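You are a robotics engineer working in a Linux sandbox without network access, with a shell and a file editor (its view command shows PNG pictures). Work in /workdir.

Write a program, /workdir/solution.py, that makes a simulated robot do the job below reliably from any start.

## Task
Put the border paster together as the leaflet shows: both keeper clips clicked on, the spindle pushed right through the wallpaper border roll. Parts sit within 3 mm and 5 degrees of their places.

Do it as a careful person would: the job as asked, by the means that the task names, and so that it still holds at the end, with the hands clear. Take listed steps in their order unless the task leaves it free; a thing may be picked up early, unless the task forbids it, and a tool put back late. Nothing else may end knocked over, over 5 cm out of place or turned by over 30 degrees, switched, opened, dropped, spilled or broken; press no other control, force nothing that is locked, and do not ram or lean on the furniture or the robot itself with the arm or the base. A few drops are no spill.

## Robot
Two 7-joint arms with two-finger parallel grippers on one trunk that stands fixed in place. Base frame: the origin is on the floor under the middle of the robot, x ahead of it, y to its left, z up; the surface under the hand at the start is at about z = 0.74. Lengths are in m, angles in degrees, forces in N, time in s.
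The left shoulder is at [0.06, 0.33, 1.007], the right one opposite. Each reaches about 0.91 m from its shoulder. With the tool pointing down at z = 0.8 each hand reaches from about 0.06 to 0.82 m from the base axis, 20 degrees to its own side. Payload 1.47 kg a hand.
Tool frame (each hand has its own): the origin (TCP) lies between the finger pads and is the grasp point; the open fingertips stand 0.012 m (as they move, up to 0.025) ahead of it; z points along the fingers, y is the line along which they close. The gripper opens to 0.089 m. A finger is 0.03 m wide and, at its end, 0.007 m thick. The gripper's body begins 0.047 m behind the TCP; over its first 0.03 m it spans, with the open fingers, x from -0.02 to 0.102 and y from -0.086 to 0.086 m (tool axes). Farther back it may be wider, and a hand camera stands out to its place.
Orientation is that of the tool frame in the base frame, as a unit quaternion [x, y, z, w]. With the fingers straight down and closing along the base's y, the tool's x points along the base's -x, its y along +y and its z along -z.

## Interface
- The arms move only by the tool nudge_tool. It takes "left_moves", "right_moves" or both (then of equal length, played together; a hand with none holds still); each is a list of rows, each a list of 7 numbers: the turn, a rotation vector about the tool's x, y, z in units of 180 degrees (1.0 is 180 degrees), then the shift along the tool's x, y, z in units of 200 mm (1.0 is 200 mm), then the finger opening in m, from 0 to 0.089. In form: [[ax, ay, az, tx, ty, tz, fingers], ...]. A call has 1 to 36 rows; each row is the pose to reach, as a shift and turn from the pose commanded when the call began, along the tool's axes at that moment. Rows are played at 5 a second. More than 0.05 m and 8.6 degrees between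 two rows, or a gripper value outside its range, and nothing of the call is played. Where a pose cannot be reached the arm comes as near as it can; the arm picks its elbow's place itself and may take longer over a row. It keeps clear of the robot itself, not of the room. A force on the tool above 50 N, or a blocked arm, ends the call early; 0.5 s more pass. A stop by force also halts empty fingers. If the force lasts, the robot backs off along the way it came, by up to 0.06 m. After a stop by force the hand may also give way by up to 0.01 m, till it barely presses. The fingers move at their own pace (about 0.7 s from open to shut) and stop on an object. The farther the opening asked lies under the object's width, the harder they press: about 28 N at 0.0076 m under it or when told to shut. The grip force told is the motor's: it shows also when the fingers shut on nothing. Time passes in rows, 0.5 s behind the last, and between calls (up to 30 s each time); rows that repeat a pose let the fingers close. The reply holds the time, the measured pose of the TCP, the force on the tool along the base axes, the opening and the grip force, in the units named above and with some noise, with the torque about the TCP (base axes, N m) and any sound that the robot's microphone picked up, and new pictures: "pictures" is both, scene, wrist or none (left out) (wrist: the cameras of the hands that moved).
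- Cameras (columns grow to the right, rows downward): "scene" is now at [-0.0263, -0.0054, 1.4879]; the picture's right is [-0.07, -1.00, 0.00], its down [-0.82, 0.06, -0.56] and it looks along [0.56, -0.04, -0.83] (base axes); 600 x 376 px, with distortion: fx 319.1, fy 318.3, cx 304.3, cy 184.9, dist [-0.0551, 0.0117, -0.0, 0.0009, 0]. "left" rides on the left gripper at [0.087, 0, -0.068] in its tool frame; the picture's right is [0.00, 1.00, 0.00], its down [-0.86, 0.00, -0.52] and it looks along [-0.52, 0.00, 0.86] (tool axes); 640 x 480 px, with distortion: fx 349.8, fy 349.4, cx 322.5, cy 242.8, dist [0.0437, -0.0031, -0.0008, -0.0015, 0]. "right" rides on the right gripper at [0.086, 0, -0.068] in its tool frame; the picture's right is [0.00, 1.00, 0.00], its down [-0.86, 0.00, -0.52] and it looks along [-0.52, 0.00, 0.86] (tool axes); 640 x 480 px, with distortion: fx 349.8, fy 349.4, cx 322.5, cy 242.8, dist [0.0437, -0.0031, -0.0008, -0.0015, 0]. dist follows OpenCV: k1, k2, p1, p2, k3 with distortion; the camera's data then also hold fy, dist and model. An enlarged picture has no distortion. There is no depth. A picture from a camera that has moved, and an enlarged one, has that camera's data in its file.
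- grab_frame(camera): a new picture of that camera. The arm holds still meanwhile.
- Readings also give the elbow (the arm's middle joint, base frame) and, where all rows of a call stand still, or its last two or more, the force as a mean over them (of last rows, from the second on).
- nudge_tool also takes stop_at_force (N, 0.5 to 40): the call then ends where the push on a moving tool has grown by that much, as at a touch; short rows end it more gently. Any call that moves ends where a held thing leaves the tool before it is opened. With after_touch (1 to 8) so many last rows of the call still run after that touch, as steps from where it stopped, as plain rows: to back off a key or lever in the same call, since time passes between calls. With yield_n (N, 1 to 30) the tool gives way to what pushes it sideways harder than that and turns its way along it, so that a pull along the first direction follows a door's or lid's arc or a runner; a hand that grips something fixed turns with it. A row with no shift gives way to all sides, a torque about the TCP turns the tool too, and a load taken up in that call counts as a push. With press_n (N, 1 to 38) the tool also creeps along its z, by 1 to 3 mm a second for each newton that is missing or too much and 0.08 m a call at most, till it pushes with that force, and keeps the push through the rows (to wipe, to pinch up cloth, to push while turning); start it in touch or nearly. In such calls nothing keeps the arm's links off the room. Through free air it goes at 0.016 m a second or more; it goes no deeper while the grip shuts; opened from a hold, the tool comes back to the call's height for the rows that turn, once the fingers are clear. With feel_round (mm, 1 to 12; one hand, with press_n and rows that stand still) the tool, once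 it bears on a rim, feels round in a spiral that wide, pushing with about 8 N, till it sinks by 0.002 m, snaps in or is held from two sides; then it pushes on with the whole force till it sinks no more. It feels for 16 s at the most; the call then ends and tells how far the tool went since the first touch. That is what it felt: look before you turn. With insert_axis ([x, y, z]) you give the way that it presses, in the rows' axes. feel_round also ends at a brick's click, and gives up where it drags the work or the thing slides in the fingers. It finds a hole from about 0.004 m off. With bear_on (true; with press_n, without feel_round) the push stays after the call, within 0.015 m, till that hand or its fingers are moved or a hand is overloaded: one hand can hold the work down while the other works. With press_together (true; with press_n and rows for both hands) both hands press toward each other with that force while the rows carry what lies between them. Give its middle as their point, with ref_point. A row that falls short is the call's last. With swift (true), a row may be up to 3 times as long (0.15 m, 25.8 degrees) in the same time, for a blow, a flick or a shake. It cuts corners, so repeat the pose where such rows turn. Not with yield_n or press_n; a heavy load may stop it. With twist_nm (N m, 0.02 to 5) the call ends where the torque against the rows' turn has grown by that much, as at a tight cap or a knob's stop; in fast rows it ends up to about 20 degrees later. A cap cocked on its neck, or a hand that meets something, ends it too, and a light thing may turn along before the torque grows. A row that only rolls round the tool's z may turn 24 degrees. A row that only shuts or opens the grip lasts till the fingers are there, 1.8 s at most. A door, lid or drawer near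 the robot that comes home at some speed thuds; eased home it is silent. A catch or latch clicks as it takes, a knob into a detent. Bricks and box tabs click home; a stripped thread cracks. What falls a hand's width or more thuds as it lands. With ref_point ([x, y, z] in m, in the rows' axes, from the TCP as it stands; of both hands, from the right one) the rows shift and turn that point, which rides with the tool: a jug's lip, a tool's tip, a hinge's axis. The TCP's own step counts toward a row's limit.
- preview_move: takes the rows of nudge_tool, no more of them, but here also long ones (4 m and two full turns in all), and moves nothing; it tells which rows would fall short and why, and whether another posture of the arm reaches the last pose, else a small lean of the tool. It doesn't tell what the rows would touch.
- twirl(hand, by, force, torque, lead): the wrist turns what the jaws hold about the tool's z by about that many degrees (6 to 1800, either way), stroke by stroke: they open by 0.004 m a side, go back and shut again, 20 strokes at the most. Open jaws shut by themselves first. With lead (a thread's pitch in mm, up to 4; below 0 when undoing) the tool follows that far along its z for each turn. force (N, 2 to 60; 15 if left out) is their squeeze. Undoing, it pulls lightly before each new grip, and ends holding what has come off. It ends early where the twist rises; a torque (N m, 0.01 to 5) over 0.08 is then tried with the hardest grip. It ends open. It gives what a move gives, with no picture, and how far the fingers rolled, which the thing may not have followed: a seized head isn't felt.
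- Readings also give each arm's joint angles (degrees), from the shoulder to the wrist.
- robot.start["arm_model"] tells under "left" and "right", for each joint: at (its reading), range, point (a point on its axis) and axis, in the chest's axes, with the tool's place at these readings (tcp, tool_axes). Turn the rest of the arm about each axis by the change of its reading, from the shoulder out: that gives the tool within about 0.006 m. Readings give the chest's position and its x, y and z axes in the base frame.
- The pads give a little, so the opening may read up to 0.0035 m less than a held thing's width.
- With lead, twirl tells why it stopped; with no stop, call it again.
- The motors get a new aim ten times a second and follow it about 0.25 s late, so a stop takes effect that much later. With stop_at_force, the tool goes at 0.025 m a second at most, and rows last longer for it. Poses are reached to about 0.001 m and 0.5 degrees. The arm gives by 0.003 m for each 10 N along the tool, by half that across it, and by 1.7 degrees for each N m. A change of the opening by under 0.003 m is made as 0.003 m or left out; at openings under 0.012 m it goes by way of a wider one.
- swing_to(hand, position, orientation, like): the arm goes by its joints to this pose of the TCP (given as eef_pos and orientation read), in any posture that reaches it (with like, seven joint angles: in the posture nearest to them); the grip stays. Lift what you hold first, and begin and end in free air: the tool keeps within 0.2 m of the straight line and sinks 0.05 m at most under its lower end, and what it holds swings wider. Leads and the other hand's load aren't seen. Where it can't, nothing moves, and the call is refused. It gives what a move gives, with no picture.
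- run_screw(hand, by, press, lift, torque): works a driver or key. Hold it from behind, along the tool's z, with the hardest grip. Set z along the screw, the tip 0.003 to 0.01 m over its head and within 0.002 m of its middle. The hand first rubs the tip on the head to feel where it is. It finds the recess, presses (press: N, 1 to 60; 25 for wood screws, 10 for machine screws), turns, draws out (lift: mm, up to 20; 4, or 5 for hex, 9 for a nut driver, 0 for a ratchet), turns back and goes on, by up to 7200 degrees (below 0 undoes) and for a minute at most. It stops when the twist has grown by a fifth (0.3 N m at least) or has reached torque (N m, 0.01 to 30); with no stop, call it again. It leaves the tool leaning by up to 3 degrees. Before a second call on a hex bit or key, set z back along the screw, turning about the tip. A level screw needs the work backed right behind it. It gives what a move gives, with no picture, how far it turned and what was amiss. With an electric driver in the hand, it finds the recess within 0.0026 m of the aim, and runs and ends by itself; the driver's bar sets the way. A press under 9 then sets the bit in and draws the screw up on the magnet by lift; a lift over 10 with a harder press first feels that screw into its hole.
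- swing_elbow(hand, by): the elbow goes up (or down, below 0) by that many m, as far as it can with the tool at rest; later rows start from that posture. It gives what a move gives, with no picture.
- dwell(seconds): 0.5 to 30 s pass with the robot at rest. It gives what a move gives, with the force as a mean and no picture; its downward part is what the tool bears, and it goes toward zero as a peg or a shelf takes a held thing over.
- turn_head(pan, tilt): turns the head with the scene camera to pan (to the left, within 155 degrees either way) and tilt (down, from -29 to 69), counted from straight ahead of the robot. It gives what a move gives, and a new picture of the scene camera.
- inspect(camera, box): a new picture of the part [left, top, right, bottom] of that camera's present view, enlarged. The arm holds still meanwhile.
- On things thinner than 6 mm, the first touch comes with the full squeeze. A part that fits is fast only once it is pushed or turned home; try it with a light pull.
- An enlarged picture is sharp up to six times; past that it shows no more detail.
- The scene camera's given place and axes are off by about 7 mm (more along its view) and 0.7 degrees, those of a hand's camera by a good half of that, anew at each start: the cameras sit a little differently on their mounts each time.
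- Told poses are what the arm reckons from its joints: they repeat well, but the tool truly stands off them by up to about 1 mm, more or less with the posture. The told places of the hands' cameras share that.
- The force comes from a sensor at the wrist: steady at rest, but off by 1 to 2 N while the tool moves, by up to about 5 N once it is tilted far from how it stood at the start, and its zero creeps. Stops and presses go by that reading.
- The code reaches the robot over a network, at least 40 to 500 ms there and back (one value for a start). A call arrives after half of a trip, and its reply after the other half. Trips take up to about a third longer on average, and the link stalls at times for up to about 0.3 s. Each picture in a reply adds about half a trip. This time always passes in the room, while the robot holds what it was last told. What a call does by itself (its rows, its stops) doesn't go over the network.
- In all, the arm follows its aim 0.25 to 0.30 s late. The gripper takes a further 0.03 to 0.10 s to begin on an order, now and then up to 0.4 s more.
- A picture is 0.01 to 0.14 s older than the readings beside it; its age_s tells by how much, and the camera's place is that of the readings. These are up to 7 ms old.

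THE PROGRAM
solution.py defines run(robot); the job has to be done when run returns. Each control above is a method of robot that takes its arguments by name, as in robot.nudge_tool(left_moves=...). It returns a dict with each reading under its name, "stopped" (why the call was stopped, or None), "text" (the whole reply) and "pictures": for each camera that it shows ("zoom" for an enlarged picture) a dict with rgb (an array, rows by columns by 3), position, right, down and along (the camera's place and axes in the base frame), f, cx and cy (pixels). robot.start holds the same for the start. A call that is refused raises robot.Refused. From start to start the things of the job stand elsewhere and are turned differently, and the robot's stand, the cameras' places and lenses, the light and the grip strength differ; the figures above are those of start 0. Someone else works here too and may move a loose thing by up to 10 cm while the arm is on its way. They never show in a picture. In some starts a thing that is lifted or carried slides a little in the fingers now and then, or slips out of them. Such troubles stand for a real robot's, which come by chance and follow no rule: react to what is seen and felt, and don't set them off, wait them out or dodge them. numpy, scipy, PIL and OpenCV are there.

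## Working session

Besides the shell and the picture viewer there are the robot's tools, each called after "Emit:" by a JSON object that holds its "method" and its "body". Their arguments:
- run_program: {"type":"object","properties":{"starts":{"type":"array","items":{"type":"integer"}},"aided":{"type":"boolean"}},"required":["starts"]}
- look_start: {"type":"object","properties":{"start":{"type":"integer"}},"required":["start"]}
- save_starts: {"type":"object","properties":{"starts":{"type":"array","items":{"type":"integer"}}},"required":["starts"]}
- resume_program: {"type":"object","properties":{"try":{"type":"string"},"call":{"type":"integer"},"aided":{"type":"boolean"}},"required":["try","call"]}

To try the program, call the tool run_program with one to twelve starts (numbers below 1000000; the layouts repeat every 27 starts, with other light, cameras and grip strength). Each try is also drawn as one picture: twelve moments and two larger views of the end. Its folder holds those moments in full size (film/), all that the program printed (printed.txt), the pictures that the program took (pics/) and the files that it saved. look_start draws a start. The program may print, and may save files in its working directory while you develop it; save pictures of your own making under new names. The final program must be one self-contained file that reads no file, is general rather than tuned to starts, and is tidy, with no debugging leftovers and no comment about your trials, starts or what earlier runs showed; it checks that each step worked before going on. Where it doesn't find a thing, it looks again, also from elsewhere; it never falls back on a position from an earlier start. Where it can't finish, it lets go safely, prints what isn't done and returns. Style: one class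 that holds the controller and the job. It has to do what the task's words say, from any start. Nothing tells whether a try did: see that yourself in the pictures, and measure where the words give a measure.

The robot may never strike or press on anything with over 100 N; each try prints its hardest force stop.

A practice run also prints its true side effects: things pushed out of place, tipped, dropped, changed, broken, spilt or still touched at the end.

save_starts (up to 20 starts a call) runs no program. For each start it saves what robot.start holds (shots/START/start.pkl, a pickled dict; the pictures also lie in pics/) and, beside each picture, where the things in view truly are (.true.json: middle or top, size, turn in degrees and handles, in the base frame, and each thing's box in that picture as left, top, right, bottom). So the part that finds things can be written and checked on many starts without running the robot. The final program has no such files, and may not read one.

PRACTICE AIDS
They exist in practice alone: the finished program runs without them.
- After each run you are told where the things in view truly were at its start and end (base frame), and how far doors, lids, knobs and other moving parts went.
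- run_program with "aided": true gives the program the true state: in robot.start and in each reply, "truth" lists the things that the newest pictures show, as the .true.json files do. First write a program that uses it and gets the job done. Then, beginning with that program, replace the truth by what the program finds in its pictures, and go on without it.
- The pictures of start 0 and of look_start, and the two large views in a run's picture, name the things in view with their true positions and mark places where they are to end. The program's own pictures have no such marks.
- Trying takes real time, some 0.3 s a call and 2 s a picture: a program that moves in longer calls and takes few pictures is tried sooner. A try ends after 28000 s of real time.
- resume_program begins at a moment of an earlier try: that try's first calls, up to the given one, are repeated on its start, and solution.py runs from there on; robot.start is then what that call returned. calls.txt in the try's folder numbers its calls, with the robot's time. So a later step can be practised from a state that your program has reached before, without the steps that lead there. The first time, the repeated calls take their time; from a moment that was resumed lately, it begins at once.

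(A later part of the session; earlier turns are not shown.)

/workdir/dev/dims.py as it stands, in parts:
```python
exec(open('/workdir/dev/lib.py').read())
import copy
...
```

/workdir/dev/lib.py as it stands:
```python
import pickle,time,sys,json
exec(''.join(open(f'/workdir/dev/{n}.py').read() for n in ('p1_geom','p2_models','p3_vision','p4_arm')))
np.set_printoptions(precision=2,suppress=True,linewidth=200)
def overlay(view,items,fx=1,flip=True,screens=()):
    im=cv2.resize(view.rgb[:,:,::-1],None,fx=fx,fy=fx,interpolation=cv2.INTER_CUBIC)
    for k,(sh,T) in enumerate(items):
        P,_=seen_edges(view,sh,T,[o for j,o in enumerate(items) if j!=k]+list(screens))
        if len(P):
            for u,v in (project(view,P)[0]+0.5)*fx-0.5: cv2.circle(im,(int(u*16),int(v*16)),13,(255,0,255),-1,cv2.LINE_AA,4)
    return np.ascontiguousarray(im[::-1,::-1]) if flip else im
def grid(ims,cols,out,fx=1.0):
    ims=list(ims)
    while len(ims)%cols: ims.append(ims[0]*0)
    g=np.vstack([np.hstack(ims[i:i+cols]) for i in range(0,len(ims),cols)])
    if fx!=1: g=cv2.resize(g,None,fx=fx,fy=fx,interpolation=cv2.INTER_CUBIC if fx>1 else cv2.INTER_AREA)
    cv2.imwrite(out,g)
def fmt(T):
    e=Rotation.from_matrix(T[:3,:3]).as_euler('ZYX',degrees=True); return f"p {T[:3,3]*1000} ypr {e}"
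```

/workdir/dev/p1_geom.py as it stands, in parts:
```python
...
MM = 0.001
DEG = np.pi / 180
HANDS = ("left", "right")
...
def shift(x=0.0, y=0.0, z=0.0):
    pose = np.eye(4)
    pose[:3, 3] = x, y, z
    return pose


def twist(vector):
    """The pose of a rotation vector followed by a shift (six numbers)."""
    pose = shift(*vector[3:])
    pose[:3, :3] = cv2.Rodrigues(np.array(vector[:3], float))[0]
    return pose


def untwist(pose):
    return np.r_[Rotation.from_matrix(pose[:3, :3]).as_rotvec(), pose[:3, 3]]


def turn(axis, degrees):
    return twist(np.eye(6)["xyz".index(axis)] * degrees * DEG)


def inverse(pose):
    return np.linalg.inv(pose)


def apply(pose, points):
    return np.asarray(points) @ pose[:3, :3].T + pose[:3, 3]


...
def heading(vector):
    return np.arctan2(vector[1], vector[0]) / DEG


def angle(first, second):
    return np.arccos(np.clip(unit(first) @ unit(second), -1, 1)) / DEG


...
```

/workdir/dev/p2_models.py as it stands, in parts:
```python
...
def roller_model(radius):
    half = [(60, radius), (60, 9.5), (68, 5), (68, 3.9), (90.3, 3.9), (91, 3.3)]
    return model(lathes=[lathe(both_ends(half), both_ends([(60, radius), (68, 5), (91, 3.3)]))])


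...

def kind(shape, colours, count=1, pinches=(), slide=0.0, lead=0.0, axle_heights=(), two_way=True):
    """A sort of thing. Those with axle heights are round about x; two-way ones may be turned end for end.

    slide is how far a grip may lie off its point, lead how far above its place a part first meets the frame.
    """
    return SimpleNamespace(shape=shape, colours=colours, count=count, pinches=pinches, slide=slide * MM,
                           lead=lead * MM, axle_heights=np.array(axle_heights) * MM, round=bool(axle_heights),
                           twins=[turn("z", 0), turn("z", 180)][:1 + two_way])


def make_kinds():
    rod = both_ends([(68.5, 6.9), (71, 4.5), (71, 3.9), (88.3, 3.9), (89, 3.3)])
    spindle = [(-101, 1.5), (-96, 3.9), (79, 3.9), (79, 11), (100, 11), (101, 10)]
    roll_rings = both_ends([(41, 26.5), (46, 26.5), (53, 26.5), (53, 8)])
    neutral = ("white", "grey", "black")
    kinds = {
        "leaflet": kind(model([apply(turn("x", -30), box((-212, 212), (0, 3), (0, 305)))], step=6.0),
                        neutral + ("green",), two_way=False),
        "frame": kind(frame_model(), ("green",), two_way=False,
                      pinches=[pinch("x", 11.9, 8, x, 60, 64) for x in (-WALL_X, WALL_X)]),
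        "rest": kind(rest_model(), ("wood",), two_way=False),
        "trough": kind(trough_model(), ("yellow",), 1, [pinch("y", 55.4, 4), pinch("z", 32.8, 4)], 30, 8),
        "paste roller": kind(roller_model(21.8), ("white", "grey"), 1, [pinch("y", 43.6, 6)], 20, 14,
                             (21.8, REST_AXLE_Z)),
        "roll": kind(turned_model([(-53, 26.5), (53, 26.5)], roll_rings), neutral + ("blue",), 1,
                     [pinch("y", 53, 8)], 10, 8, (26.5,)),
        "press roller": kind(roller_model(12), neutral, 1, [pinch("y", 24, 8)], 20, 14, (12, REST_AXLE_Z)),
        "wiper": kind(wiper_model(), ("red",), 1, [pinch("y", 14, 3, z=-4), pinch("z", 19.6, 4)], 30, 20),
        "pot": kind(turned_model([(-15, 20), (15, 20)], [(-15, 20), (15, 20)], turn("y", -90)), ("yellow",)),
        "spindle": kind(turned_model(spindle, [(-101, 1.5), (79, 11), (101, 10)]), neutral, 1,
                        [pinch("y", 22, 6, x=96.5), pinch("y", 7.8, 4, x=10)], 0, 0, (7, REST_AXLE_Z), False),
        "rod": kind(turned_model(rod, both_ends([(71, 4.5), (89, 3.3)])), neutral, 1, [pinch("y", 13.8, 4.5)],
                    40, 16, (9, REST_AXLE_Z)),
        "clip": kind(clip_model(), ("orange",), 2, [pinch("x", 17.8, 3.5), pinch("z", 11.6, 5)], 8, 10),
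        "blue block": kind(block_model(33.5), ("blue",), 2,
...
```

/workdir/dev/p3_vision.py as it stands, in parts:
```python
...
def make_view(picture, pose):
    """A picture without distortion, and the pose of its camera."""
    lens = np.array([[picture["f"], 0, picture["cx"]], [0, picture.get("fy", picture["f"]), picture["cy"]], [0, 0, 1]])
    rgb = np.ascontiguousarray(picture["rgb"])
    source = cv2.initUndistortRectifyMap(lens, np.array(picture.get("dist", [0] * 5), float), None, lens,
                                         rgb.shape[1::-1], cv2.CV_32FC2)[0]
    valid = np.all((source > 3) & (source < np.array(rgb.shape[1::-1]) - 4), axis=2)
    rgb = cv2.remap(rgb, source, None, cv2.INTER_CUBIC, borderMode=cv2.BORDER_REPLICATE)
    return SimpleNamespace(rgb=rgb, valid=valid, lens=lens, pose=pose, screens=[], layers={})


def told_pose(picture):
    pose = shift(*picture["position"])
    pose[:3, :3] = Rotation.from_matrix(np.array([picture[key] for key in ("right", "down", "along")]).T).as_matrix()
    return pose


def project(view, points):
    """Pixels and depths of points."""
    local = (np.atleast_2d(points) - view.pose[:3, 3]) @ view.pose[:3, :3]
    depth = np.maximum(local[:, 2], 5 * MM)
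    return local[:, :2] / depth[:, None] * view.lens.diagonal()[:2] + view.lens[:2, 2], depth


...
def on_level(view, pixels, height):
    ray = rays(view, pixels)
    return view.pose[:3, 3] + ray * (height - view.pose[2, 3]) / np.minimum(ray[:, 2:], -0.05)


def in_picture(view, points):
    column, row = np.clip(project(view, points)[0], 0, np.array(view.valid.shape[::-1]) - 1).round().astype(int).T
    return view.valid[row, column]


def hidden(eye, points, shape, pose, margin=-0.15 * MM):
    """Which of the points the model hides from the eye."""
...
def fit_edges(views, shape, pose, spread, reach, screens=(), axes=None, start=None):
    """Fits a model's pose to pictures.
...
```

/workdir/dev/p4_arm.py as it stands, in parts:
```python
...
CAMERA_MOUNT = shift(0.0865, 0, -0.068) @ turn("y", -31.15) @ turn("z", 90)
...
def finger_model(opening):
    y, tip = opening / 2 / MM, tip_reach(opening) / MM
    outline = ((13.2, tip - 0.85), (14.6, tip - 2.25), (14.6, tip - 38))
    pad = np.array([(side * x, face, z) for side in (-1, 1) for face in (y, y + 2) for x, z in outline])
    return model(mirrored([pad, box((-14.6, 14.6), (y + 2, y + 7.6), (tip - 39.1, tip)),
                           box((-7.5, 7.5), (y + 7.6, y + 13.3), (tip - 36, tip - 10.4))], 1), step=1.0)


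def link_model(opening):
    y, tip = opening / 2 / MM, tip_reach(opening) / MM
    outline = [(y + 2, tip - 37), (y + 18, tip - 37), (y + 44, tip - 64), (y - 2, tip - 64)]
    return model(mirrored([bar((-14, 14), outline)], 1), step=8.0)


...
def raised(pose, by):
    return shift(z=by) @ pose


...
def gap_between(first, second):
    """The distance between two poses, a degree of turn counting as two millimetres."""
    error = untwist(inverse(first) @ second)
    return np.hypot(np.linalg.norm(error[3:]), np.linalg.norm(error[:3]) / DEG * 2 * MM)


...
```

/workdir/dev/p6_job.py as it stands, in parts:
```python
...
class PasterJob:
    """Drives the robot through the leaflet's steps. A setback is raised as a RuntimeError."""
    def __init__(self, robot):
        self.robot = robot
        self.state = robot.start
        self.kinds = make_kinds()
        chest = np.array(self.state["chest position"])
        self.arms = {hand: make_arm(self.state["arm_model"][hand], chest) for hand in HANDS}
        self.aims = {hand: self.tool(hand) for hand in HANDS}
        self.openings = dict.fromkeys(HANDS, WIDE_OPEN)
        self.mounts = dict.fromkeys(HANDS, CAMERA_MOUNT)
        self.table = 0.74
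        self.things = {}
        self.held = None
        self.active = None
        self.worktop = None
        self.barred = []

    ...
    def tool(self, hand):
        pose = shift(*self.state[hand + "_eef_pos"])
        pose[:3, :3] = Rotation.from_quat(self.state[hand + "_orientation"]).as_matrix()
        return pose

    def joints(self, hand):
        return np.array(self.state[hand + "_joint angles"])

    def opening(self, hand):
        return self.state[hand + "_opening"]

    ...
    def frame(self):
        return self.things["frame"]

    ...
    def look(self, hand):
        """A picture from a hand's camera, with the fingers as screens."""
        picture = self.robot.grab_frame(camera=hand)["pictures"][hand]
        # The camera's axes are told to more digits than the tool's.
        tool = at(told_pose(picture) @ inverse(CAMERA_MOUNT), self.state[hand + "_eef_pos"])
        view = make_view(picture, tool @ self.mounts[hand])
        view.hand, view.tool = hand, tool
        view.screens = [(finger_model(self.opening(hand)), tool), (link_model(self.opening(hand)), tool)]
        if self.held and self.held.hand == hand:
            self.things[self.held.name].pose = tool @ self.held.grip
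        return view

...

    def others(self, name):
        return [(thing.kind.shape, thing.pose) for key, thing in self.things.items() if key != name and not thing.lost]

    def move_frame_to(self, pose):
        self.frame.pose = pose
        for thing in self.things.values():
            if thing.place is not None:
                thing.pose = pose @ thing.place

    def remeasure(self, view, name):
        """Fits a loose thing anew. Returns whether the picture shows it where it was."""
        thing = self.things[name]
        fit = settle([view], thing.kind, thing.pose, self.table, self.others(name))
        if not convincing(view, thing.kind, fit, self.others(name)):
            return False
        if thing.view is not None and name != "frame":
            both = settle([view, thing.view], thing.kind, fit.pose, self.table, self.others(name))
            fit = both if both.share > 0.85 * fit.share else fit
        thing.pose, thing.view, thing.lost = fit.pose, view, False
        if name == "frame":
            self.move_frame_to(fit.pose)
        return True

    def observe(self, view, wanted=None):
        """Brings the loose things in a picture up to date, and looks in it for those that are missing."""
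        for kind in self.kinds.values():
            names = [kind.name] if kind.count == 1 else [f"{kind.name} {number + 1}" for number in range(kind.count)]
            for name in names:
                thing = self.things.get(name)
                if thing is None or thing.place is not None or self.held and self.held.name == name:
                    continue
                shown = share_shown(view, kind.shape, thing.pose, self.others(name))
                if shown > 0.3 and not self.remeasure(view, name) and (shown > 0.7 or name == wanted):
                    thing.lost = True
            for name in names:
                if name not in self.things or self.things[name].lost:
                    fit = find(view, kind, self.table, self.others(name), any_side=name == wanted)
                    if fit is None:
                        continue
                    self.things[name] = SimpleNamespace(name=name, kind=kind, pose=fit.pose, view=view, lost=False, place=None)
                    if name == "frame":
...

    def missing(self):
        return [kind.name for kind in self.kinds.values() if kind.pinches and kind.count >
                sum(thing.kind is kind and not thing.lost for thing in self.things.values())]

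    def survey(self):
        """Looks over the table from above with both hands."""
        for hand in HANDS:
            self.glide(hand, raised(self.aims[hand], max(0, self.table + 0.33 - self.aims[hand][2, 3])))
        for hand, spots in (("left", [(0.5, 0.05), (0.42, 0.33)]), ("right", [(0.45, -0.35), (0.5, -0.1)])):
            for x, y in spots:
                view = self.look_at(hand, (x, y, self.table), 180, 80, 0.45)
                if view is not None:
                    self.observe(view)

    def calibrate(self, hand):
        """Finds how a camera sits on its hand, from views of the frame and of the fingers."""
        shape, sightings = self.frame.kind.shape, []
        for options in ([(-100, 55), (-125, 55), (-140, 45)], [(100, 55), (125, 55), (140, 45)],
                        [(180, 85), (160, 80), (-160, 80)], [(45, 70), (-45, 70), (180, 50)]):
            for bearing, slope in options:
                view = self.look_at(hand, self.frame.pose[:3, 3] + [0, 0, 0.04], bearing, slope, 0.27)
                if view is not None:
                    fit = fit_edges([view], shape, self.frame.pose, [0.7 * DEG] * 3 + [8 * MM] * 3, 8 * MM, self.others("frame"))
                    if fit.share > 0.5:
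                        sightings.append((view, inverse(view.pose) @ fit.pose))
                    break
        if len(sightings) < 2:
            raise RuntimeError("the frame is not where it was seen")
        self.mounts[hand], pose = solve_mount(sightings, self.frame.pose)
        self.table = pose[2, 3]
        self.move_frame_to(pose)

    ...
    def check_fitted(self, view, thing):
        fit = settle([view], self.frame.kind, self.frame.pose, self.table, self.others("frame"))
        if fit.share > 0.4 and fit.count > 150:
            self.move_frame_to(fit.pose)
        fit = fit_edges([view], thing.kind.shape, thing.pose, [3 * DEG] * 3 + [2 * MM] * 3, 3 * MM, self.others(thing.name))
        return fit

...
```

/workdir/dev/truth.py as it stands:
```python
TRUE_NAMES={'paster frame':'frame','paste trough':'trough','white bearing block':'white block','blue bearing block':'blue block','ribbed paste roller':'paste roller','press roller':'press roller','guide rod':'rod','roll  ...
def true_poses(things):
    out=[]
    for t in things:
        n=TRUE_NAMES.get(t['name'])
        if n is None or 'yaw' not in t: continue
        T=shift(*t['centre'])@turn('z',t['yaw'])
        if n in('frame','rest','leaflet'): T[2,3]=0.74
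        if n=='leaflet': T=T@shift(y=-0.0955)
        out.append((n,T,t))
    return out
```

View /workdir/tmp/a.png

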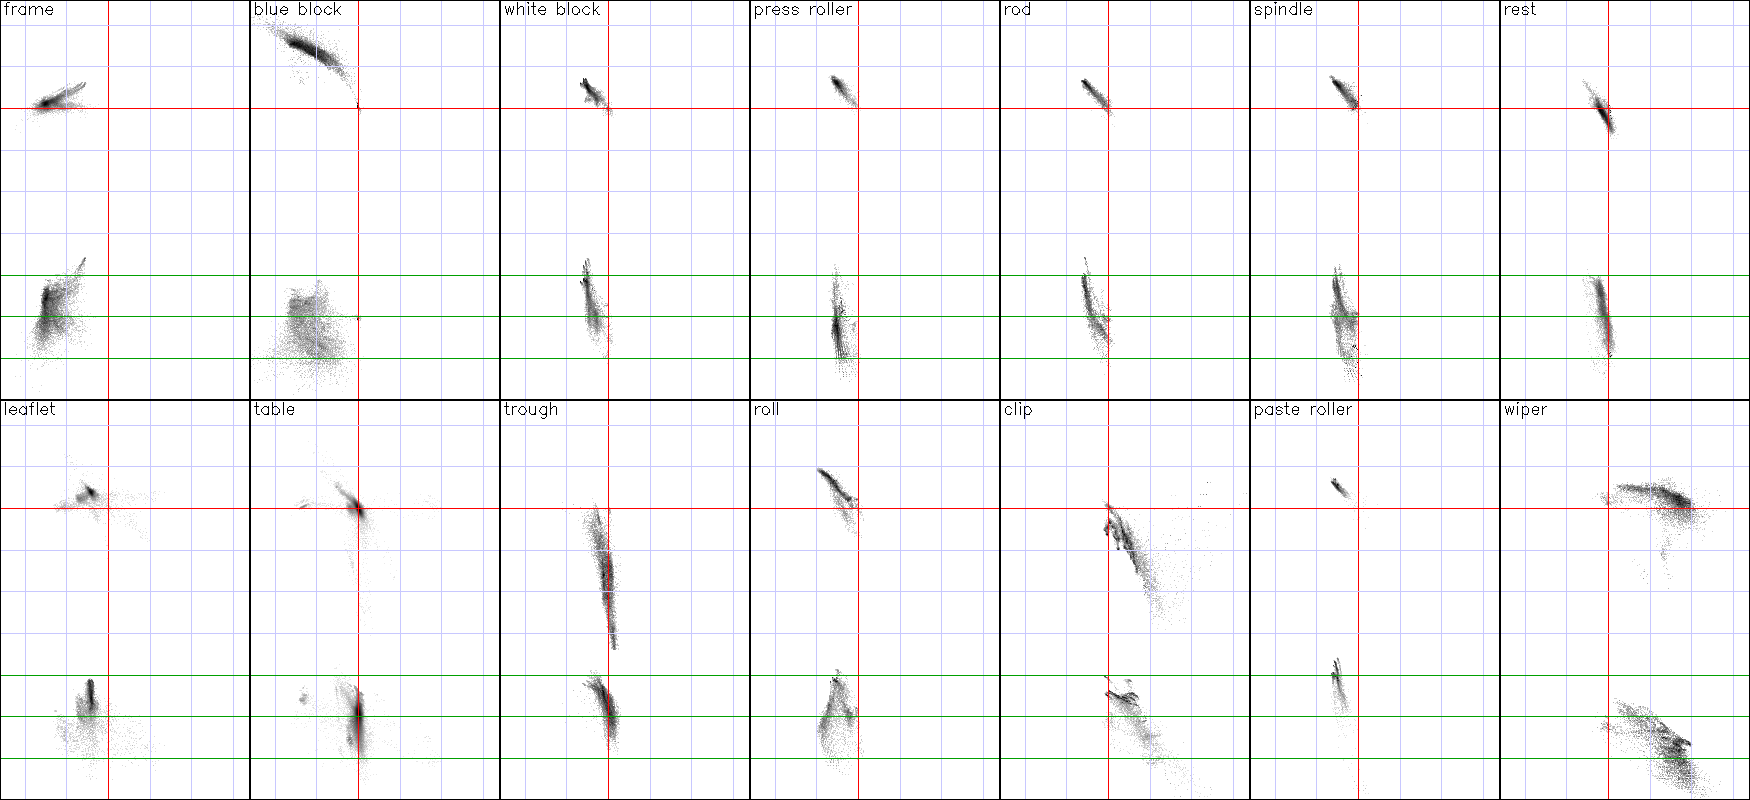

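```bash
cd /workdir; cat > dev/p5_find.py <<'E'


# ---------------------------------------------------------------- finding things

def ramp(values, zero, one):
    return np.clip((values - zero) / (one - zero), 0, 1)


def colour_map(view, colour):
    """How surely each pixel has a colour. Hues and lightness are taken relative to the brown table."""
    if "colours" not in view.layers:
        logs = np.log(cv2.GaussianBlur(view.rgb, (0, 0), 0.7).astype(np.float32) + 6)
        tones = np.dstack([logs[..., 1], logs[..., 0] - logs[..., 1], logs[..., 2] - logs[..., 1]])
        brown = (np.abs(tones[..., 1] - 0.32) < 0.12) & (np.abs(tones[..., 1] + tones[..., 2]) < 0.12)
        table = np.median(tones[brown], axis=0) if brown.mean() > 0.03 else (np.median(tones[..., 0]), 0.29, -0.32)
        light, red, blue = np.moveaxis(tones - np.float32(table), 2, 0)
        cool, lime = (blue - red) / 2, -(red + blue)
        grey = ramp(cool, 0.08, 0.16) * ramp(np.abs(lime), 0.24, 0.14) * ramp(blue, 0.52, 0.42)
        warm, orange = ramp(blue, -0.1, -0.25), ramp(red + 0.25 * blue, -0.1, -0.04)
        view.layers["colours"] = {
            "green": ramp(lime, 0.1, 0.22) * ramp(red, -0.25, -0.35) * ramp(blue, -0.25, -0.15),
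            "blue": ramp(blue, 0.42, 0.52),
            "red": ramp(red, 0.15, 0.3) * ramp(blue, -0.35, -0.2),
            "orange": warm * orange,
            "yellow": warm * ramp(lime, 0.2, 0.35) * (1 - orange),
            "wood": ramp(lime + 0.15 * light, 0.07, 0.15) * ramp(lime, 0.45, 0.35) * ramp(cool, 0.16, 0.1),
            "grey": grey,
            "pale": grey * ramp(light, -0.4, -0.1),
            "dark": grey * ramp(light, 0.7, 0.4),
            "printed": np.maximum(ramp(np.hypot(red, blue), 0.09, 0.17), ramp(light, 0.5, 0.7))}
    return view.layers["colours"][colour]


def outlines(view, shape, pose):
    """The model's convex pieces as polygons of pixels."""
    pixels, depth = project(view, apply(pose, shape.corners))
    cuts = np.cumsum([len(solid) for solid in shape.solids])[:-1]
    return [np.clip(piece, -2000, 2600) for piece, far in zip(np.split(pixels, cuts), np.split(depth, cuts))
            if far.max() > 10 * MM]


def painted(polygons, size, corner=(0, 0), scale=1.0):
    mask = np.zeros(size, np.uint8)
    for polygon in polygons:
        cv2.fillConvexPoly(mask, cv2.convexHull(((polygon - corner) * scale * 8).astype(np.int32)), 1, shift=3)
    return mask


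def grown(mask, by):
    return cv2.dilate(mask, cv2.getStructuringElement(cv2.MORPH_ELLIPSE, (2 * int(by) + 1,) * 2))


def unexplained(view, things):
    """The pixels that neither the fingers nor the known things account for."""
    size = view.valid.shape
    free = view.valid.copy()
    for shape, pose in view.screens:
        free &= grown(painted(outlines(view, shape, pose), size), view.doubt) == 0
    for thing in things:
        covered = grown(painted(outlines(view, thing.kind.shape, thing.pose), size), 1 + view.doubt // 5) > 0
        free &= ~(covered & (colour_map(view, thing.kind.colour) > 0.3))
    return free


def screens_of(things):
    return [(thing.kind.shape, thing.pose) for thing in things]


def share_shown(view, shape, pose, things):
    """The part of a thing that lies in the picture with nothing before it."""
    points = apply(pose, shape.skin[::len(shape.skin) // 150 + 1])
    shown = in_picture(view, points)
    for other, other_pose in screens_of(things) + view.screens:
        if shown.any():
            shown[shown] = ~hidden(view.pose[:3, 3], points[shown], other, other_pose)
    return shown.mean()


def likeness(view, kind, pose, free):
    """How much better the thing's colour fills its outline than a band round it, and how much of it is judged."""
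    inside = painted(outlines(view, kind.shape, pose), free.shape)
    width = np.clip(5 * MM * view.lens[0, 0] / project(view, pose[:3, 3])[1][0], 3, 12)
    band, inside = (grown(inside, width) > grown(inside, 1)) & free, inside > 0
    if (inside & free).sum() < 30 or band.sum() < 30:
        return 0.0, 0.0
    colour = colour_map(view, kind.colour)
    return colour[inside & free].mean() - colour[band].mean(), free[inside].mean()


def resting(kind, table, any_side):
    """The ways a thing may lie, as poses over the base's origin."""
    if kind.round:
        return [shift(z=table + height) for height in kind.axle_heights]
    sides = [np.eye(4)]
    if any_side and len(kind.pinches) > 1 and kind.name != "frame":
        sides += [turn("x", 90), turn("y", 90), turn("x", 180)]
    return [raised(side, table - apply(side, kind.shape.corners)[:, 2].min()) for side in sides]


def settle(views, kind, pose, table, things, reach=5 * MM):
    """Fits a loose thing to pictures. One that nearly lies flat on the table is taken to do so."""
    tilt, height = 2.5 * DEG, 5 * MM
    axis = np.argmax(np.abs(pose[2, :3]))
    up = pose[:3, axis] * np.sign(pose[2, axis])
    flat = at(twist(np.r_[np.cross(up, [0, 0, 1]), 0, 0, 0]) @ pose, pose[:3, 3])
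    sink = apply(flat, kind.shape.corners)[:, 2].min() - table
    if not kind.round and up[2] > 0.998 and abs(sink) < 5 * MM:
        pose, tilt, height = raised(flat, -sink), 0.05 * DEG * views[0].doubt, 0.25 * MM * views[0].doubt
    spread = [tilt, tilt, 8 * DEG, 8 * MM, 8 * MM, height]
    return fit_edges(views, kind.shape, pose, spread, reach, screens_of(things))


def merit(view, kind, fit, free):
    """How well a picture bears out a fit; below zero it does not."""
    contrast, judged = likeness(view, kind, fit.pose, free)
    if fit.count < 40 or judged < 0.3:
        return -1.0
    return min(contrast - 0.3, fit.share - 0.35, (contrast + fit.share) / 2 - 0.48) + 0.1 * fit.share


def best_shift(view, kind, pose, evidence, scale, window):
    """Slides the thing's outline over a window of the picture. Returns the best score and the pose there."""
    polygons = outlines(view, kind.shape, pose)
    if not polygons:
        return -1.0, pose
    corners = np.vstack(polygons)
    corner = np.floor(np.maximum(corners.min(axis=0), -150) * scale) - 5
    size = (np.minimum(corners.max(axis=0), 790) * scale - corner + 6).astype(int)
    if size.min() < 1:
        return -1.0, pose
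    inside = painted(polygons, size[::-1], corner / scale, scale)
    band = grown(inside, 3) - inside
    template = inside / max(inside.sum(), 1) - band / max(band.sum(), 1)
    margin = int(window * scale) + 1
    crop = cv2.warpAffine(evidence, np.c_[np.eye(2), margin - corner], tuple(size + 2 * margin), flags=cv2.INTER_NEAREST)
    _, score, _, spot = cv2.minMaxLoc(cv2.matchTemplate(crop, template.astype(np.float32), cv2.TM_CCORR))
    pixel = project(view, pose[:3, 3])[0] + (np.array(spot) - margin) / scale
    return score, at(pose, on_level(view, pixel, pose[2, 3])[0])


def find(view, kind, table, things, any_side=False):
    """Searches a picture for a thing by its colour and outline, then by its edges. Returns its fit or None."""
    free = unexplained(view, things)
    colour = colour_map(view, kind.colour)
    solid = cv2.erode(((colour > 0.5) & free).astype(np.uint8), np.ones((3, 3)))
    large = kind.shape.radius > 0.11
    cell = 320 if large else 160
    step = 10 if kind.shape.radius > 0.06 else 20
    guesses = []
    for top, left in itertools.product(range(0, 480, cell), range(0, 640, cell)):
        rows, columns = np.nonzero(solid[top:top + cell, left:left + cell])
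        if len(rows) < 20:
            continue
        pixel = np.array([left + columns.mean(), top + rows.mean()])
        spot = on_level(view, pixel, table)[0]
        distance = np.linalg.norm(spot - view.pose[:3, 3])
        if distance > 0.75:
            continue
        scale = min(1.0, distance / view.lens[0, 0] / ((4 if large else 2) * MM))
        evidence = cv2.resize((colour - 0.5) * free, None, fx=scale, fy=scale, interpolation=cv2.INTER_AREA)
        for lie in resting(kind, table, any_side):
            spot = on_level(view, pixel, lie[2, 3])[0]
            half_turn = len(kind.twins) > 1 and abs(lie[2, 2]) > 0.5
            for yaw in range(0, 180 if half_turn else 360, step):
                score, pose = best_shift(view, kind, at(turn("z", yaw) @ lie, spot), evidence, scale, 0.65 * cell)
                guesses.append((score, pose, evidence, scale))
    tried, best = [], None
    for score, pose, evidence, scale in sorted(guesses, key=lambda guess: -guess[0]):
        if score < 0.2 or len(tried) >= (10 if any_side else 5):
            break
        if any(np.linalg.norm((pose - other)[:3, 3]) < 0.015 and gap_between(at(pose, other[:3, 3]), other) < 0.05
               for other in tried):
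            continue
        tried.append(pose)
        for spread in (step / 2, step / 4):
            score, pose = max((best_shift(view, kind, at(turn("z", yaw) @ pose, pose[:3, 3]), evidence, scale, 25)
                               for yaw in (-spread, 0, spread)), key=lambda found: found[0])
        if score > 0.25:
            fit = settle([view], kind, pose, table, things, 12 * MM if large else 5 * MM)
            fit.merit = merit(view, kind, fit, free)
            if fit.merit > (best.merit if best else 0):
                best = fit
    return best


def fit_held(view, kind, grip, things):
    """Fits a held thing. The pads leave it free only to slide and to swing in their plane."""
    pose = view.tool @ grip
    axes = view.tool @ shift(z=0.01)
    spread = [0.3 * DEG, 4 * DEG, 0.3 * DEG, 4 * MM, 0.3 * MM, 2 * MM]
    return fit_edges([view], kind.shape, pose, spread, 3 * MM, screens_of(things), axes)
E
python3 - <<'E'
import re
s=open('/workdir/dev/p2_models.py').read()
s=s.replace('def kind(shape, colours,','def kind(shape, colour,').replace('colours=colours','colour=colour')
s=s.replace('''    neutral = ("white", "grey", "black")\n''','')
s=s.replace('neutral + ("green",)','"printed"').replace('neutral + ("blue",)','"printed"').replace('("white", "grey")','"pale"')
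s=s.replace('roller_model(12), neutral','roller_model(12), "dark"').replace('neutral','"grey"')
s=re.sub(r'\(("\w+"),\)',r'\1',s)
open('/workdir/dev/p2_models.py','w').write(s)
s=open('/workdir/dev/p3_vision.py').read()
s=s.replace('screens=[], layers={})','screens=[], layers={}, doubt=12)')
open('/workdir/dev/p3_vision.py','w').write(s)
s=open('/workdir/dev/lib.py').read()
s=s.replace("'p4_arm')","'p4_arm','p5_find')")
open('/workdir/dev/lib.py','w').write(s)
E
cat > dev/t12.py <<'E'
exec(open('dev/lib.py').read()); exec(open('dev/truth.py').read())
K=make_kinds(); ims=[]
for s in map(int,sys.argv[1:]):
    d=pickle.load(open(f'shots/{s}/start.pkl','rb'))
    TP=true_poses(json.load(open(f'shots/{s}/pics/000_scene.true.json'))['things'])
    for c in HANDS:
        p=d['pictures'][c]; v=make_view(p,told_pose(p)); tool=v.pose@inverse(CAMERA_MOUNT)
        v.screens=[(finger_model(0.0889),tool),(link_model(0.0889),tool)]
        things=[]; t0=time.time(); out=''
        for n,k in K.items():
            for i in range(k.count):
                f=find(v,k,0.74,things)
                if f is None: break
                e=min([np.linalg.norm((f.pose-T)[:3,3])*1000 for m,T,_ in TP if m==n] or [-1])
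                out+=f"{n[:7]} {e:.0f}mm c{likeness(v,k,f.pose,unexplained(v,things))[0]:.2f} s{f.share:.2f}{'!!!' if e>12 else ''}; "
                things.append(SimpleNamespace(kind=k,pose=f.pose))
        miss=[n for n,T,_ in TP if share_shown(v,K[n].shape,T,[])>0.7 and not any(t.kind.name==n and np.linalg.norm((t.pose-T)[:3,3])<0.012 for t in things)]
        print(s,c,f'{time.time()-t0:.1f}s',out,'MISS',miss)
        ims.append(overlay(v,screens_of(things),1,False))
grid(ims[:6],3,'tmp/a.png')
E
python3 dev/t12.py 1 5 9 12 17
```

```text
1 left 4.0s leaflet 107mm c0.79 s0.69!!!; frame 9mm c0.98 s0.78; rest 6mm c0.63 s0.60; trough 4mm c0.94 s0.72; paste r 6mm c0.97 s0.92; roll 372mm c0.56 s0.48!!!; press r 6mm c0.86 s0.90; wiper 6mm c0.95 s0.76; spindle 5mm c0.74 s0.58;  MISS []
1 right 6.3s frame 5mm c0.40 s0.82; trough 4mm c0.95 s0.85; wiper 5mm c0.68 s0.88; blue bl 5mm c0.97 s0.71;  MISS ['white block', 'roll']
5 left 5.2s frame 10mm c0.84 s0.53; rest 5mm c0.52 s0.55; paste r 9mm c0.97 s0.88; roll 572mm c0.46 s0.46!!!; press r 9mm c0.87 s0.85; spindle 7mm c0.75 s0.62; rod 410mm c0.59 s0.50!!!; white b 541mm c0.62 s0.55!!!; white b 636mm c0.65 s0.44!!!;  MISS ['rod']
5 right 3.0s leaflet 10mm c0.62 s0.49; frame 13mm c0.99 s0.83!!!; trough 8mm c0.77 s0.65; roll 4mm c0.82 s0.52; press r 844mm c0.66 s0.44!!!; wiper 8mm c0.93 s0.79; spindle 610mm c0.73 s0.69!!!; clip 9mm c0.94 s0.92; clip 6mm c0.91 s0.79;  MISS ['frame']
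9 left 4.0s frame 5mm c0.98 s0.82; rest 6mm c0.60 s0.67; paste r 4mm c0.96 s0.94; press r 4mm c0.84 s0.90; wiper 7mm c0.95 s0.76; spindle 5mm c0.77 s0.55; rod 537mm c0.54 s0.53!!!; white b 383mm c0.36 s0.58!!!;  MISS []
9 right 4.7s frame 3mm c0.98 s0.79; rest 4mm c0.68 s0.80; trough 4mm c0.97 s0.90; paste r 956mm c0.55 s0.43!!!; roll 7mm c0.89 s0.84; press r 1039mm c0.72 s0.63!!!; wiper 6mm c0.83 s0.90; spindle 31mm c0.71 s0.60!!!; rod 544mm c0.55 s0.57!!!; blue bl 5mm c0.85 s0.89; white b 6mm c0.86 s0.83; white b 5mm c0.85 s0.80;  MISS ['spindle']
12 left 4.9s frame 9mm c0.83 s0.76; rest 12mm c0.62 s0.64!!!; paste r 8mm c0.96 s0.92; press r 9mm c0.85 s0.90; wiper 13mm c0.87 s0.64!!!; spindle 39mm c0.62 s0.63!!!; rod 10mm c0.76 s0.72; blue bl 8mm c0.93 s0.95; white b 393mm c0.46 s0.42!!!;  MISS ['spindle', 'rest']
12 right 5.8s frame 6mm c0.97 s0.82; trough 17mm c0.81 s0.65!!!; paste r 728mm c0.59 s0.42!!!; press r 288mm c0.58 s0.47!!!; wiper 6mm c0.86 s0.93; spindle 369mm c0.45 s0.74!!!; rod 692mm c0.48 s0.49!!!; clip 7mm c0.89 s0.71; blue bl 7mm c0.93 s0.90; blue bl 6mm c0.85 s0.72; white b 7mm c0.81 s0.85; white b 6mm c0.77 s0.73;  MISS ['trough', 'roll']
17 left 5.6s frame 7mm c0.95 s0.81; rest 4mm c0.58 s0.69; paste r 10mm c0.96 s0.88; roll 494mm c0.35 s0.53!!!; press r 1mm c0.79 s0.86; wiper 8mm c0.98 s0.83; spindle 58mm c0.80 s0.59!!!; rod 547mm c0.61 s0.46!!!; white b 8mm c0.82 s0.82;  MISS ['rod', 'spindle']
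17 right 4.9s frame 4mm c0.95 s0.81; trough 2mm c0.96 s0.82; paste r 599mm c0.59 s0.43!!!; roll 6mm c0.73 s0.68; wiper 3mm c0.84 s0.94; pot -1mm c0.74 s0.40; spindle 421mm c0.43 s0.70!!!; clip 2mm c0.87 s0.90; clip 2mm c0.82 s0.90; blue bl 3mm c0.82 s0.86; blue bl 3mm c0.78 s0.78; white b 2mm c0.78 s0.82; white b 2mm c0.77 s0.70;  MISS []
```

```bash
cd /workdir; python3 - <<'E'
s=open('dev/p5_find.py').read()
s=s.replace('''    """How much better the thing's colour fills its outline than a band round it, and how much of it is judged."""''','''    """How well the thing's colour fills its outline with bare table round it, and how much of it is judged."""''')
s=s.replace('''    colour = colour_map(view, kind.colour)
    return colour[inside & free].mean() - colour[band].mean(), free[inside].mean()''','''    colour = colour_map(view, kind.colour)
    around = np.maximum(colour, colour_map(view, "grey")) if kind.name != "leaflet" else colour * 0.5
    return colour[inside & free].mean() - around[band].mean(), free[inside].mean()''')
s=s.replace('''    return min(contrast - 0.3, fit.share - 0.35, (contrast + fit.share) / 2 - 0.48) + 0.1 * fit.share''','''    return min(contrast - 0.35, fit.share - 0.35, (contrast + fit.share) / 2 - 0.55) + 0.05 * fit.share''')
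s=s.replace('''    if fit.count < 40 or judged < 0.3:''','''    if fit.count < 40 or judged < 0.3 or in_picture(view, apply(fit.pose, kind.shape.skin[::10])).mean() < least_shown:''')
s=s.replace('def merit(view, kind, fit, free):','def merit(view, kind, fit, free, least_shown=0.0):')
s=s.replace('fit.merit = merit(view, kind, fit, free)','fit.merit = merit(view, kind, fit, free, 0.15 if kind.name == "leaflet" else 0.75)')
open('dev/p5_find.py','w').write(s)

s=open('dev/p6_job.py').read()
i=s.index('    def others(self, name):'); j=s.index('    def missing(self):')
s=s[:i]+'''    def others(self, name):
        return [thing for key, thing in self.things.items() if key != name and not thing.lost]

    def move_frame_to(self, pose):
        self.frame.pose = pose
        for thing in self.things.values():
            if thing.place is not None:
                thing.pose = pose @ thing.place

    def remeasure(self, view, thing):
        """Fits a loose thing anew. Returns whether the picture shows it where it was."""
        others = self.others(thing.name)
        fit = settle([view], thing.kind, thing.pose, self.table, others, (8 if thing.view.doubt > 4 else 4) * MM)
        worth = merit(view, thing.kind, fit, unexplained(view, others))
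        if worth < 0:
            return False
        if thing.kind.round and max(view.doubt, thing.view.doubt) <= 4:
            both = settle([view, thing.view], thing.kind, fit.pose, self.table, others, 2 * MM)
            fit = both if both.share > 0.85 * fit.share else fit
        thing.pose, thing.view, thing.lost, thing.merit = fit.pose, view, False, max(worth, thing.merit)
        if thing.name == "frame":
            self.move_frame_to(fit.pose)
        return True

    def unfound(self):
        return [name for name in self.roster if name not in self.things or self.things[name].lost]

    def observe(self, view, wanted=None):
        """Brings the loose things in a picture up to date, and looks in it for those that are missing."""
        for name, thing in self.things.items():
            if thing.place is None and not (self.held and self.held.name == name):
                shown = share_shown(view, thing.kind.shape, thing.pose, self.others(name))
                if (shown > 0.5 or name == wanted) and not self.remeasure(view, thing):
                    thing.lost |= shown > 0.8 or name == wanted
        # The best find is taken first, as it may explain what a similar thing seemed to be.
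        finds = {}
        while True:
            for name in self.unfound():
                kind = self.roster[name]
                if kind.name not in finds:
                    finds[kind.name] = name, find(view, kind, self.table, self.others(name), name == wanted)
            name, fit = max((found for found in finds.values() if found[1]), key=lambda found: found[1].merit,
                            default=(None, None))
            if fit is None:
                return
            kind = self.roster[name]
            self.things[name] = SimpleNamespace(name=name, kind=kind, pose=fit.pose, view=view, merit=fit.merit,
                                                lost=False, place=None)
            if name == "frame":
                self.move_frame_to(fit.pose)
            finds = {key: found for key, found in finds.items() if key != kind.name and (
                found[1] is None or np.linalg.norm((found[1].pose - fit.pose)[:3, 3]) > kind.shape.radius + 0.1)}

'''+s[s.index('    def survey(self):'):]
s=s.replace('''        self.kinds = make_kinds()
''','''        self.kinds = make_kinds()
        self.roster = {kind.name + suffix: kind for kind in self.kinds.values()
                       for suffix in ([""] if kind.count == 1 else [" 1", " 2"])}
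''')
s=s.replace('''        view.hand, view.tool = hand, tool
''','''        view.tool, view.doubt = tool, 18 if self.mounts[hand] is CAMERA_MOUNT else 4
''')
s=s.replace('8 * MM, self.others("frame"))','8 * MM, screens_of(self.others("frame")))')
s=s.replace('3 * MM, self.others(thing.name))','3 * MM, screens_of(self.others(thing.name)))')
open('dev/p6_job.py','w').write(s)
E
cat > dev/hooks.py <<'E'


# ================= development hooks =================
import pickle, time, traceback
np.set_printoptions(precision=2, suppress=True, linewidth=220)
LOG = open('log.txt', 'w'); VIEWS = []; JOB = None
def log(*a):
    print(f"[{JOB.state['time']:.0f}]" if JOB else '', *a, file=LOG, flush=True)
def err6(A, B):
    e = untwist(inverse(A) @ B); return np.r_[e[3:] / MM, e[:3] / DEG].round(1).tolist()
class Spy:
    def __init__(s, robot): s.r = robot; s.start = robot.start; s.Refused = robot.Refused; s.n = 0; s.truth = robot.start.get('truth'); s.snap = True
    def __getattr__(s, name):
        def call(**k):
            try: r = getattr(s.r, name)(**k)
            except s.r.Refused as e: log('   REFUSED', name, str(e)[:200]); raise
            s.n += 1
            if r.get('truth'): s.truth = r['truth']
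            h = k.get('hand') or ('left' if 'left_moves' in k else 'right')
            if r.get('stopped'): log(f'   #{s.n} stop', r['stopped'][:90], r[h + '_contact_force'])
            for l in r['text'].split('\n'):
                if 'sound' in l or 'heard' in l or 'microphone' in l: log(f'   #{s.n}', l[:120])
            return r
        return call
def wrap(name, before=None, after=None):
    f = getattr(PasterJob, name)
    def g(self, *a, **k):
        if before: before(self, *a, **k)
        r = f(self, *a, **k)
        if after: after(self, r, *a, **k)
        return r
    setattr(PasterJob, name, g)
def a_look(self, v, hand, *a, **k):
    v.n = self.robot.n
    VIEWS.append(dict(n=v.n, hand=hand, pose=v.pose, tool=v.tool, doubt=v.doubt, g=self.opening(hand), table=self.table, truth=self.robot.truth, held=self.held and (self.held.name, self.held.grip.copy()), view=v,
                      before={n: (t.kind.name, t.pose.copy(), t.lost, t.place is not None) for n, t in self.things.items()}))
def note(self):
    if VIEWS: VIEWS[-1]['after'] = {n: (t.kind.name, t.pose.copy(), t.lost, t.place is not None) for n, t in self.things.items()}
wrap('look', after=a_look)
def terr(self, t):
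    tr = self.robot.truth
    if not tr: return ''
    c = [T for n, T, _ in true_poses(tr if isinstance(tr, list) else tr['things']) if n == t.kind.name]
    if not c: return '?'
    T = min(c, key=lambda T: np.linalg.norm((T - t.pose)[:3, 3])); return ((t.pose - T)[:3, 3] / MM).round().astype(int).tolist()
def a_obs(self, r, v, wanted=None):
    note(self); b = VIEWS[-1]['before']
    new = [f"{n} m{t.merit:.2f}{terr(self, t)}" for n, t in self.things.items() if not t.lost and (n not in b or b[n][2] or np.linalg.norm((b[n][1] - t.pose)[:3, 3]) > 0.012)]
    log(f'  #{v.n} observe', wanted and wanted in self.things and f"{wanted}{terr(self, self.things[wanted])}" or '', 'new', new, 'unfound', self.unfound() if len(self.unfound()) < 6 else len(self.unfound()))
wrap('observe', after=a_obs)
wrap('calibrate', after=lambda s, r, h: log('mount', h, err6(CAMERA_MOUNT, s.mounts[h]), 'table', round(s.table, 4), 'frame', s.frame.pose[:3, 3] / MM, round(heading(s.frame.pose[:, 0]), 2), terr(s, s.frame)))
wrap('fit_part', before=lambda s, k, p: log('STEP', k.name, f'#{s.robot.n}'))
def a_take(s, p, *a):
    z = p.pick.tool[:3, 2]; log(f'  took {p.name} {p.hand} cost {p.cost:.1f} tilt {angle(z, np.array([0, 0, -1.])):.0f} gaps {p.pick.gap*1000:.0f}/{p.put.gap*1000:.0f} g {s.opening(p.hand)*1000:.1f} F {s.state[p.hand+"_grip_force"]} q {p.pick.joints.round().astype(int).tolist()}')
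wrap('take', after=a_take)
_fh = fit_held
def fit_held(view, kind, grip, things, *a):
    f = _fh(view, kind, grip, things, *a); JOB.lastheld = f"share {f.share:.2f}/{f.count} slid {err6(view.tool @ shift(z=0.01), f.pose @ inverse(grip) @ shift(z=0.01))}"; return f
def b_mh(s): s.f0 = s.frame.pose.copy()
def a_mh(s, v):
    note(s); h = s.held
    log(f'  #{v.n} held', s.lastheld, 'frame', err6(s.f0, s.frame.pose), 'off', err6(s.frame.pose @ h.place, s.things[h.name].pose) if hasattr(h, 'place') else '', 'F', s.state[h.hand + '_contact_force'])
wrap('measure_held', before=b_mh, after=a_mh)
_ce = PasterJob.check_fitted
def a_cf(s, f, v, t):
    note(s); log(f'  #{v.n} fitted', t.name, f'share {f.share:.2f}/{f.count}', err6(t.pose, f.pose), 'true', terr(s, t))
wrap('check_fitted', after=a_cf)
_print = print
def print(*a, **k):
    _print(*a, **k)
    if 'file' not in k: log('PRINT', *a)
def run(robot):
    global JOB
    JOB = PasterJob(Spy(robot)); t0 = time.process_time()
    try: MAIN(JOB)
    except Exception: log(traceback.format_exc()); _print('CRASH')
    log('END cpu', round(time.process_time() - t0))
    pickle.dump([{k: x for k, x in v.items() if k != 'view'} for v in VIEWS], open('views.pkl', 'wb'))
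MAIN = lambda job: job.run()
E
cat > dev/build.sh <<'E'
#!/bin/bash
# build.sh [dev [extra]]
cd /workdir/dev
cat p1_geom.py p2_models.py p3_vision.py p4_arm.py p5_find.py p6_job.py > ../solution.py
if [ "$1" = dev ]; then cat truth.py hooks.py >> ../solution.py; [ -n "$2" ] && cat "$2" >> ../solution.py; fi
python3 -m py_compile ../solution.py && wc -l ../solution.py
E
chmod +x dev/build.sh; cat > dev/x1.py <<'E'
def MAIN(job):
    job.survey()
    for hand in HANDS[::-1]: job.calibrate(hand)
E
dev/build.sh dev x1.py; python3 dev/t12.py 1 5 9 12 17 | cut -c1-330
```

```text
1440 ../solution.py
1 left 5.2s leaflet 107mm c0.83 s0.69!!!; frame 9mm c0.98 s0.78; paste r 6mm c0.97 s0.90; press r 5mm c0.85 s0.90; wiper 12mm c0.88 s0.64; spindle 5mm c0.72 s0.57; rod 569mm c0.68 s0.52!!!;  MISS ['rest']
1 right 5.7s trough 4mm c0.39 s0.85;  MISS ['frame', 'blue block', 'white block', 'wiper', 'roll']
5 left 4.6s press r 9mm c0.86 s0.82; spindle 7mm c0.74 s0.62; rod 410mm c0.59 s0.50!!!;  MISS ['frame', 'paste roller', 'rod', 'rest']
5 right 3.5s leaflet 10mm c0.79 s0.49; frame 13mm c0.98 s0.83!!!; trough 8mm c0.77 s0.65; press r 844mm c0.66 s0.44!!!; wiper 8mm c0.93 s0.79; rod 618mm c0.79 s0.75!!!; clip 9mm c0.93 s0.92;  MISS ['frame']
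9 left 3.9s frame 5mm c0.96 s0.82; rest 6mm c0.37 s0.67; paste r 4mm c0.93 s0.94; press r 4mm c0.84 s0.90; wiper 7mm c0.95 s0.76; spindle 5mm c0.77 s0.55; rod 537mm c0.54 s0.53!!!;  MISS []
9 right 4.9s frame 3mm c0.98 s0.79; trough 4mm c0.97 s0.90; roll 6mm c0.89 s0.84; wiper 6mm c0.83 s0.90; spindle 3mm c0.68 s0.69; rod 544mm c0.55 s0.57!!!; blue bl 5mm c0.82 s0.89; white b 6mm c0.86 s0.83; white b 5mm c0.85 s0.80;  MISS []
12 left 4.8s frame 9mm c0.77 s0.76; paste r 8mm c0.96 s0.91; press r 9mm c0.84 s0.91; spindle 46mm c0.56 s0.68!!!; rod 475mm c0.55 s0.62!!!;  MISS ['rod', 'spindle', 'rest']
12 right 5.8s frame 6mm c0.90 s0.82; trough 15mm c0.77 s0.63!!!; roll 7mm c0.91 s0.73; wiper 6mm c0.86 s0.93; spindle 280mm c0.44 s0.73!!!; rod 477mm c0.52 s0.59!!!; clip 7mm c0.89 s0.71; blue bl 7mm c0.88 s0.90; blue bl 6mm c0.82 s0.72; white b 7mm c0.81 s0.85; white b 6mm c0.77 s0.74;  MISS ['trough']
17 left 5.2s frame 7mm c0.92 s0.81; rest 4mm c0.48 s0.69; press r 1mm c0.79 s0.86; wiper 8mm c0.97 s0.83; spindle 58mm c0.80 s0.59!!!; white b 8mm c0.82 s0.82;  MISS ['rod', 'spindle']
17 right 4.5s frame 4mm c0.94 s0.81; trough 2mm c0.96 s0.82; roll 6mm c0.73 s0.68; wiper 3mm c0.80 s0.94; pot -1mm c0.74 s0.40; spindle 453mm c0.43 s0.66!!!; clip 2mm c0.87 s0.90; clip 2mm c0.82 s0.90; blue bl 3mm c0.80 s0.86; blue bl 3mm c0.67 s0.78; white b 2mm c0.78 s0.82; white b 2mm c0.77 s0.70;  MISS []
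```

Emit:
{"method": "run_program", "body": {"starts": [0], "aided": true}}

```text
start 0: the program ran to its end; ended at 67 s after 28 calls; force stops 0; side effects: none; picture: runs/010_start0/film.png
truly, at the start (base frame, m): paster frame middle [0.479, -0.029, 0.791], turned -90.0 degrees; paste trough middle [0.508, -0.27, 0.756], turned 106.0 degrees; white bearing block middle [0.605, -0.265, 0.752], turned -82.0 degrees; blue bearing block middle [0.499, -0.167, 0.757], turned -81.0 degrees; white bearing block middle [0.696, -0.265, 0.752], turned 118.0 degrees; blue bearing block middle [0.39, -0.359, 0.757], turned 50.0 degrees; ribbed paste roller middle [0.31, 0.046, 0.762], turned -81.0 degrees; press roller middle [0.427, 0.252, 0.772], turned -78.0 degrees; guide rod middle [0.588, 0.287, 0.75], turned 26.0 degrees; roll spindle middle [0.546, 0.269, 0.772], turned -78.0 degrees; wiper bar middle [0.312, -0.15, 0.75], turned 73.0 degrees; wallpaper border roll middle [0.593, -0.464, 0.766], turned -18.0 degrees; keeper clip middle [0.322, -0.306, 0.746], turned 105.0 degrees; keeper clip middle [0.45, -0.431, 0.746], turned -107.0 degrees; roller rest middle [0.452, 0.257, 0.758], turned -78.0 degrees; leaflet middle [0.758, 0.011, 0.873], turned -85.0 degrees
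truly, at the end (base frame, m): paster frame middle [0.479, -0.029, 0.791], turned -90.0 degrees; paste trough middle [0.508, -0.27, 0.756], turned 106.0 degrees; white bearing block middle [0.605, -0.265, 0.752], turned -82.0 degrees; blue bearing block middle [0.499, -0.167, 0.757], turned -81.0 degrees; white bearing block middle [0.696, -0.265, 0.752], turned 118.0 degrees; blue bearing block middle [0.39, -0.359, 0.757], turned 50.0 degrees; ribbed paste roller middle [0.31, 0.046, 0.762], turned -81.0 degrees; press roller middle [0.427, 0.252, 0.772], turned -78.0 degrees; guide rod middle [0.588, 0.287, 0.75], turned 26.0 degrees; roll spindle middle [0.546, 0.269, 0.772], turned -78.0 degrees; wiper bar middle [0.312, -0.15, 0.75], turned 73.0 degrees; wallpaper border roll middle [0.593, -0.464, 0.766], turned -18.0 degrees; keeper clip middle [0.322, -0.306, 0.746], turned 105.0 degrees; keeper clip middle [0.45, -0.431, 0.746], turned -107.0 degrees; yellow tester pot middle [0.445, -0.56, 0.755], turned -60.0 degrees; green mailer left inner wall middle [0.386, -0.676, 0.741], turned to -0.0 degrees (shut 90.0, open 0.0)
truly, parts that move: green mailer left inner wall turns from 90 (shut) to 0 (open) degrees: -0 at the start, -0 to -0 on the way, -0 at the end
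```

```bash
cd /workdir; cat runs/010_start0/log.txt; ls runs/010_start0/pics
```

```text
[8]   #4 observe  new ['white block 1 m0.39[4, -6, 2]', 'frame m0.35[2, -6, 3]', 'trough m0.32[3, -7, 3]', 'blue block 1 m0.32[3, -7, 1]', 'white block 2 m0.32[5, -6, 2]', 'paste roller m0.27[6, -8, 8]', 'rest m0.26[-1, -5, -1]', 'spindle m0.21[-2, 3, -25]'] unfound 9
[18]   #6 observe  new ['press roller m0.36[3, -6, 0]', 'rod m0.01[3, -4, -1]'] unfound 7
[27]   #9 observe  new ['clip 1 m0.32[5, -1, 0]', 'clip 2 m0.31[6, -2, 0]', 'roll m0.30[4, 2, 5]', 'blue block 2 m0.21[5, -2, 0]', 'pot m0.18?'] unfound ['leaflet', 'wiper']
[31]   #11 observe  new ['leaflet m0.49[4, 1, -3]', 'wiper m0.39[6, -2, -3]'] unfound []
[46] mount right [-0.5, 4.8, -4.5, 0.1, -0.1, 0.3] table 0.7405 frame [478.64 -29.53 740.47] -89.75 [0, -1, 0]
[67] mount left [-1.5, -0.3, 2.9, -0.3, -0.4, 0.3] table 0.7398 frame [478.45 -29.44 739.78] -89.52 [-1, 0, 0]
[67] END cpu 17
000_left.json
000_left.png
000_right.json
000_right.png
000_scene.json
000_scene.png
005_left.json
005_left.png
008_left.json
008_left.png
012_right.json
012_right.png
015_right.json
015_right.png
017_right.json
017_right.png
020_right.json
020_right.png
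022_right.json
022_right.png
025_right.json
025_right.png
029_left.json
029_left.png
031_left.json
031_left.png
034_left.json
034_left.png
037_left.json
037_left.png
```

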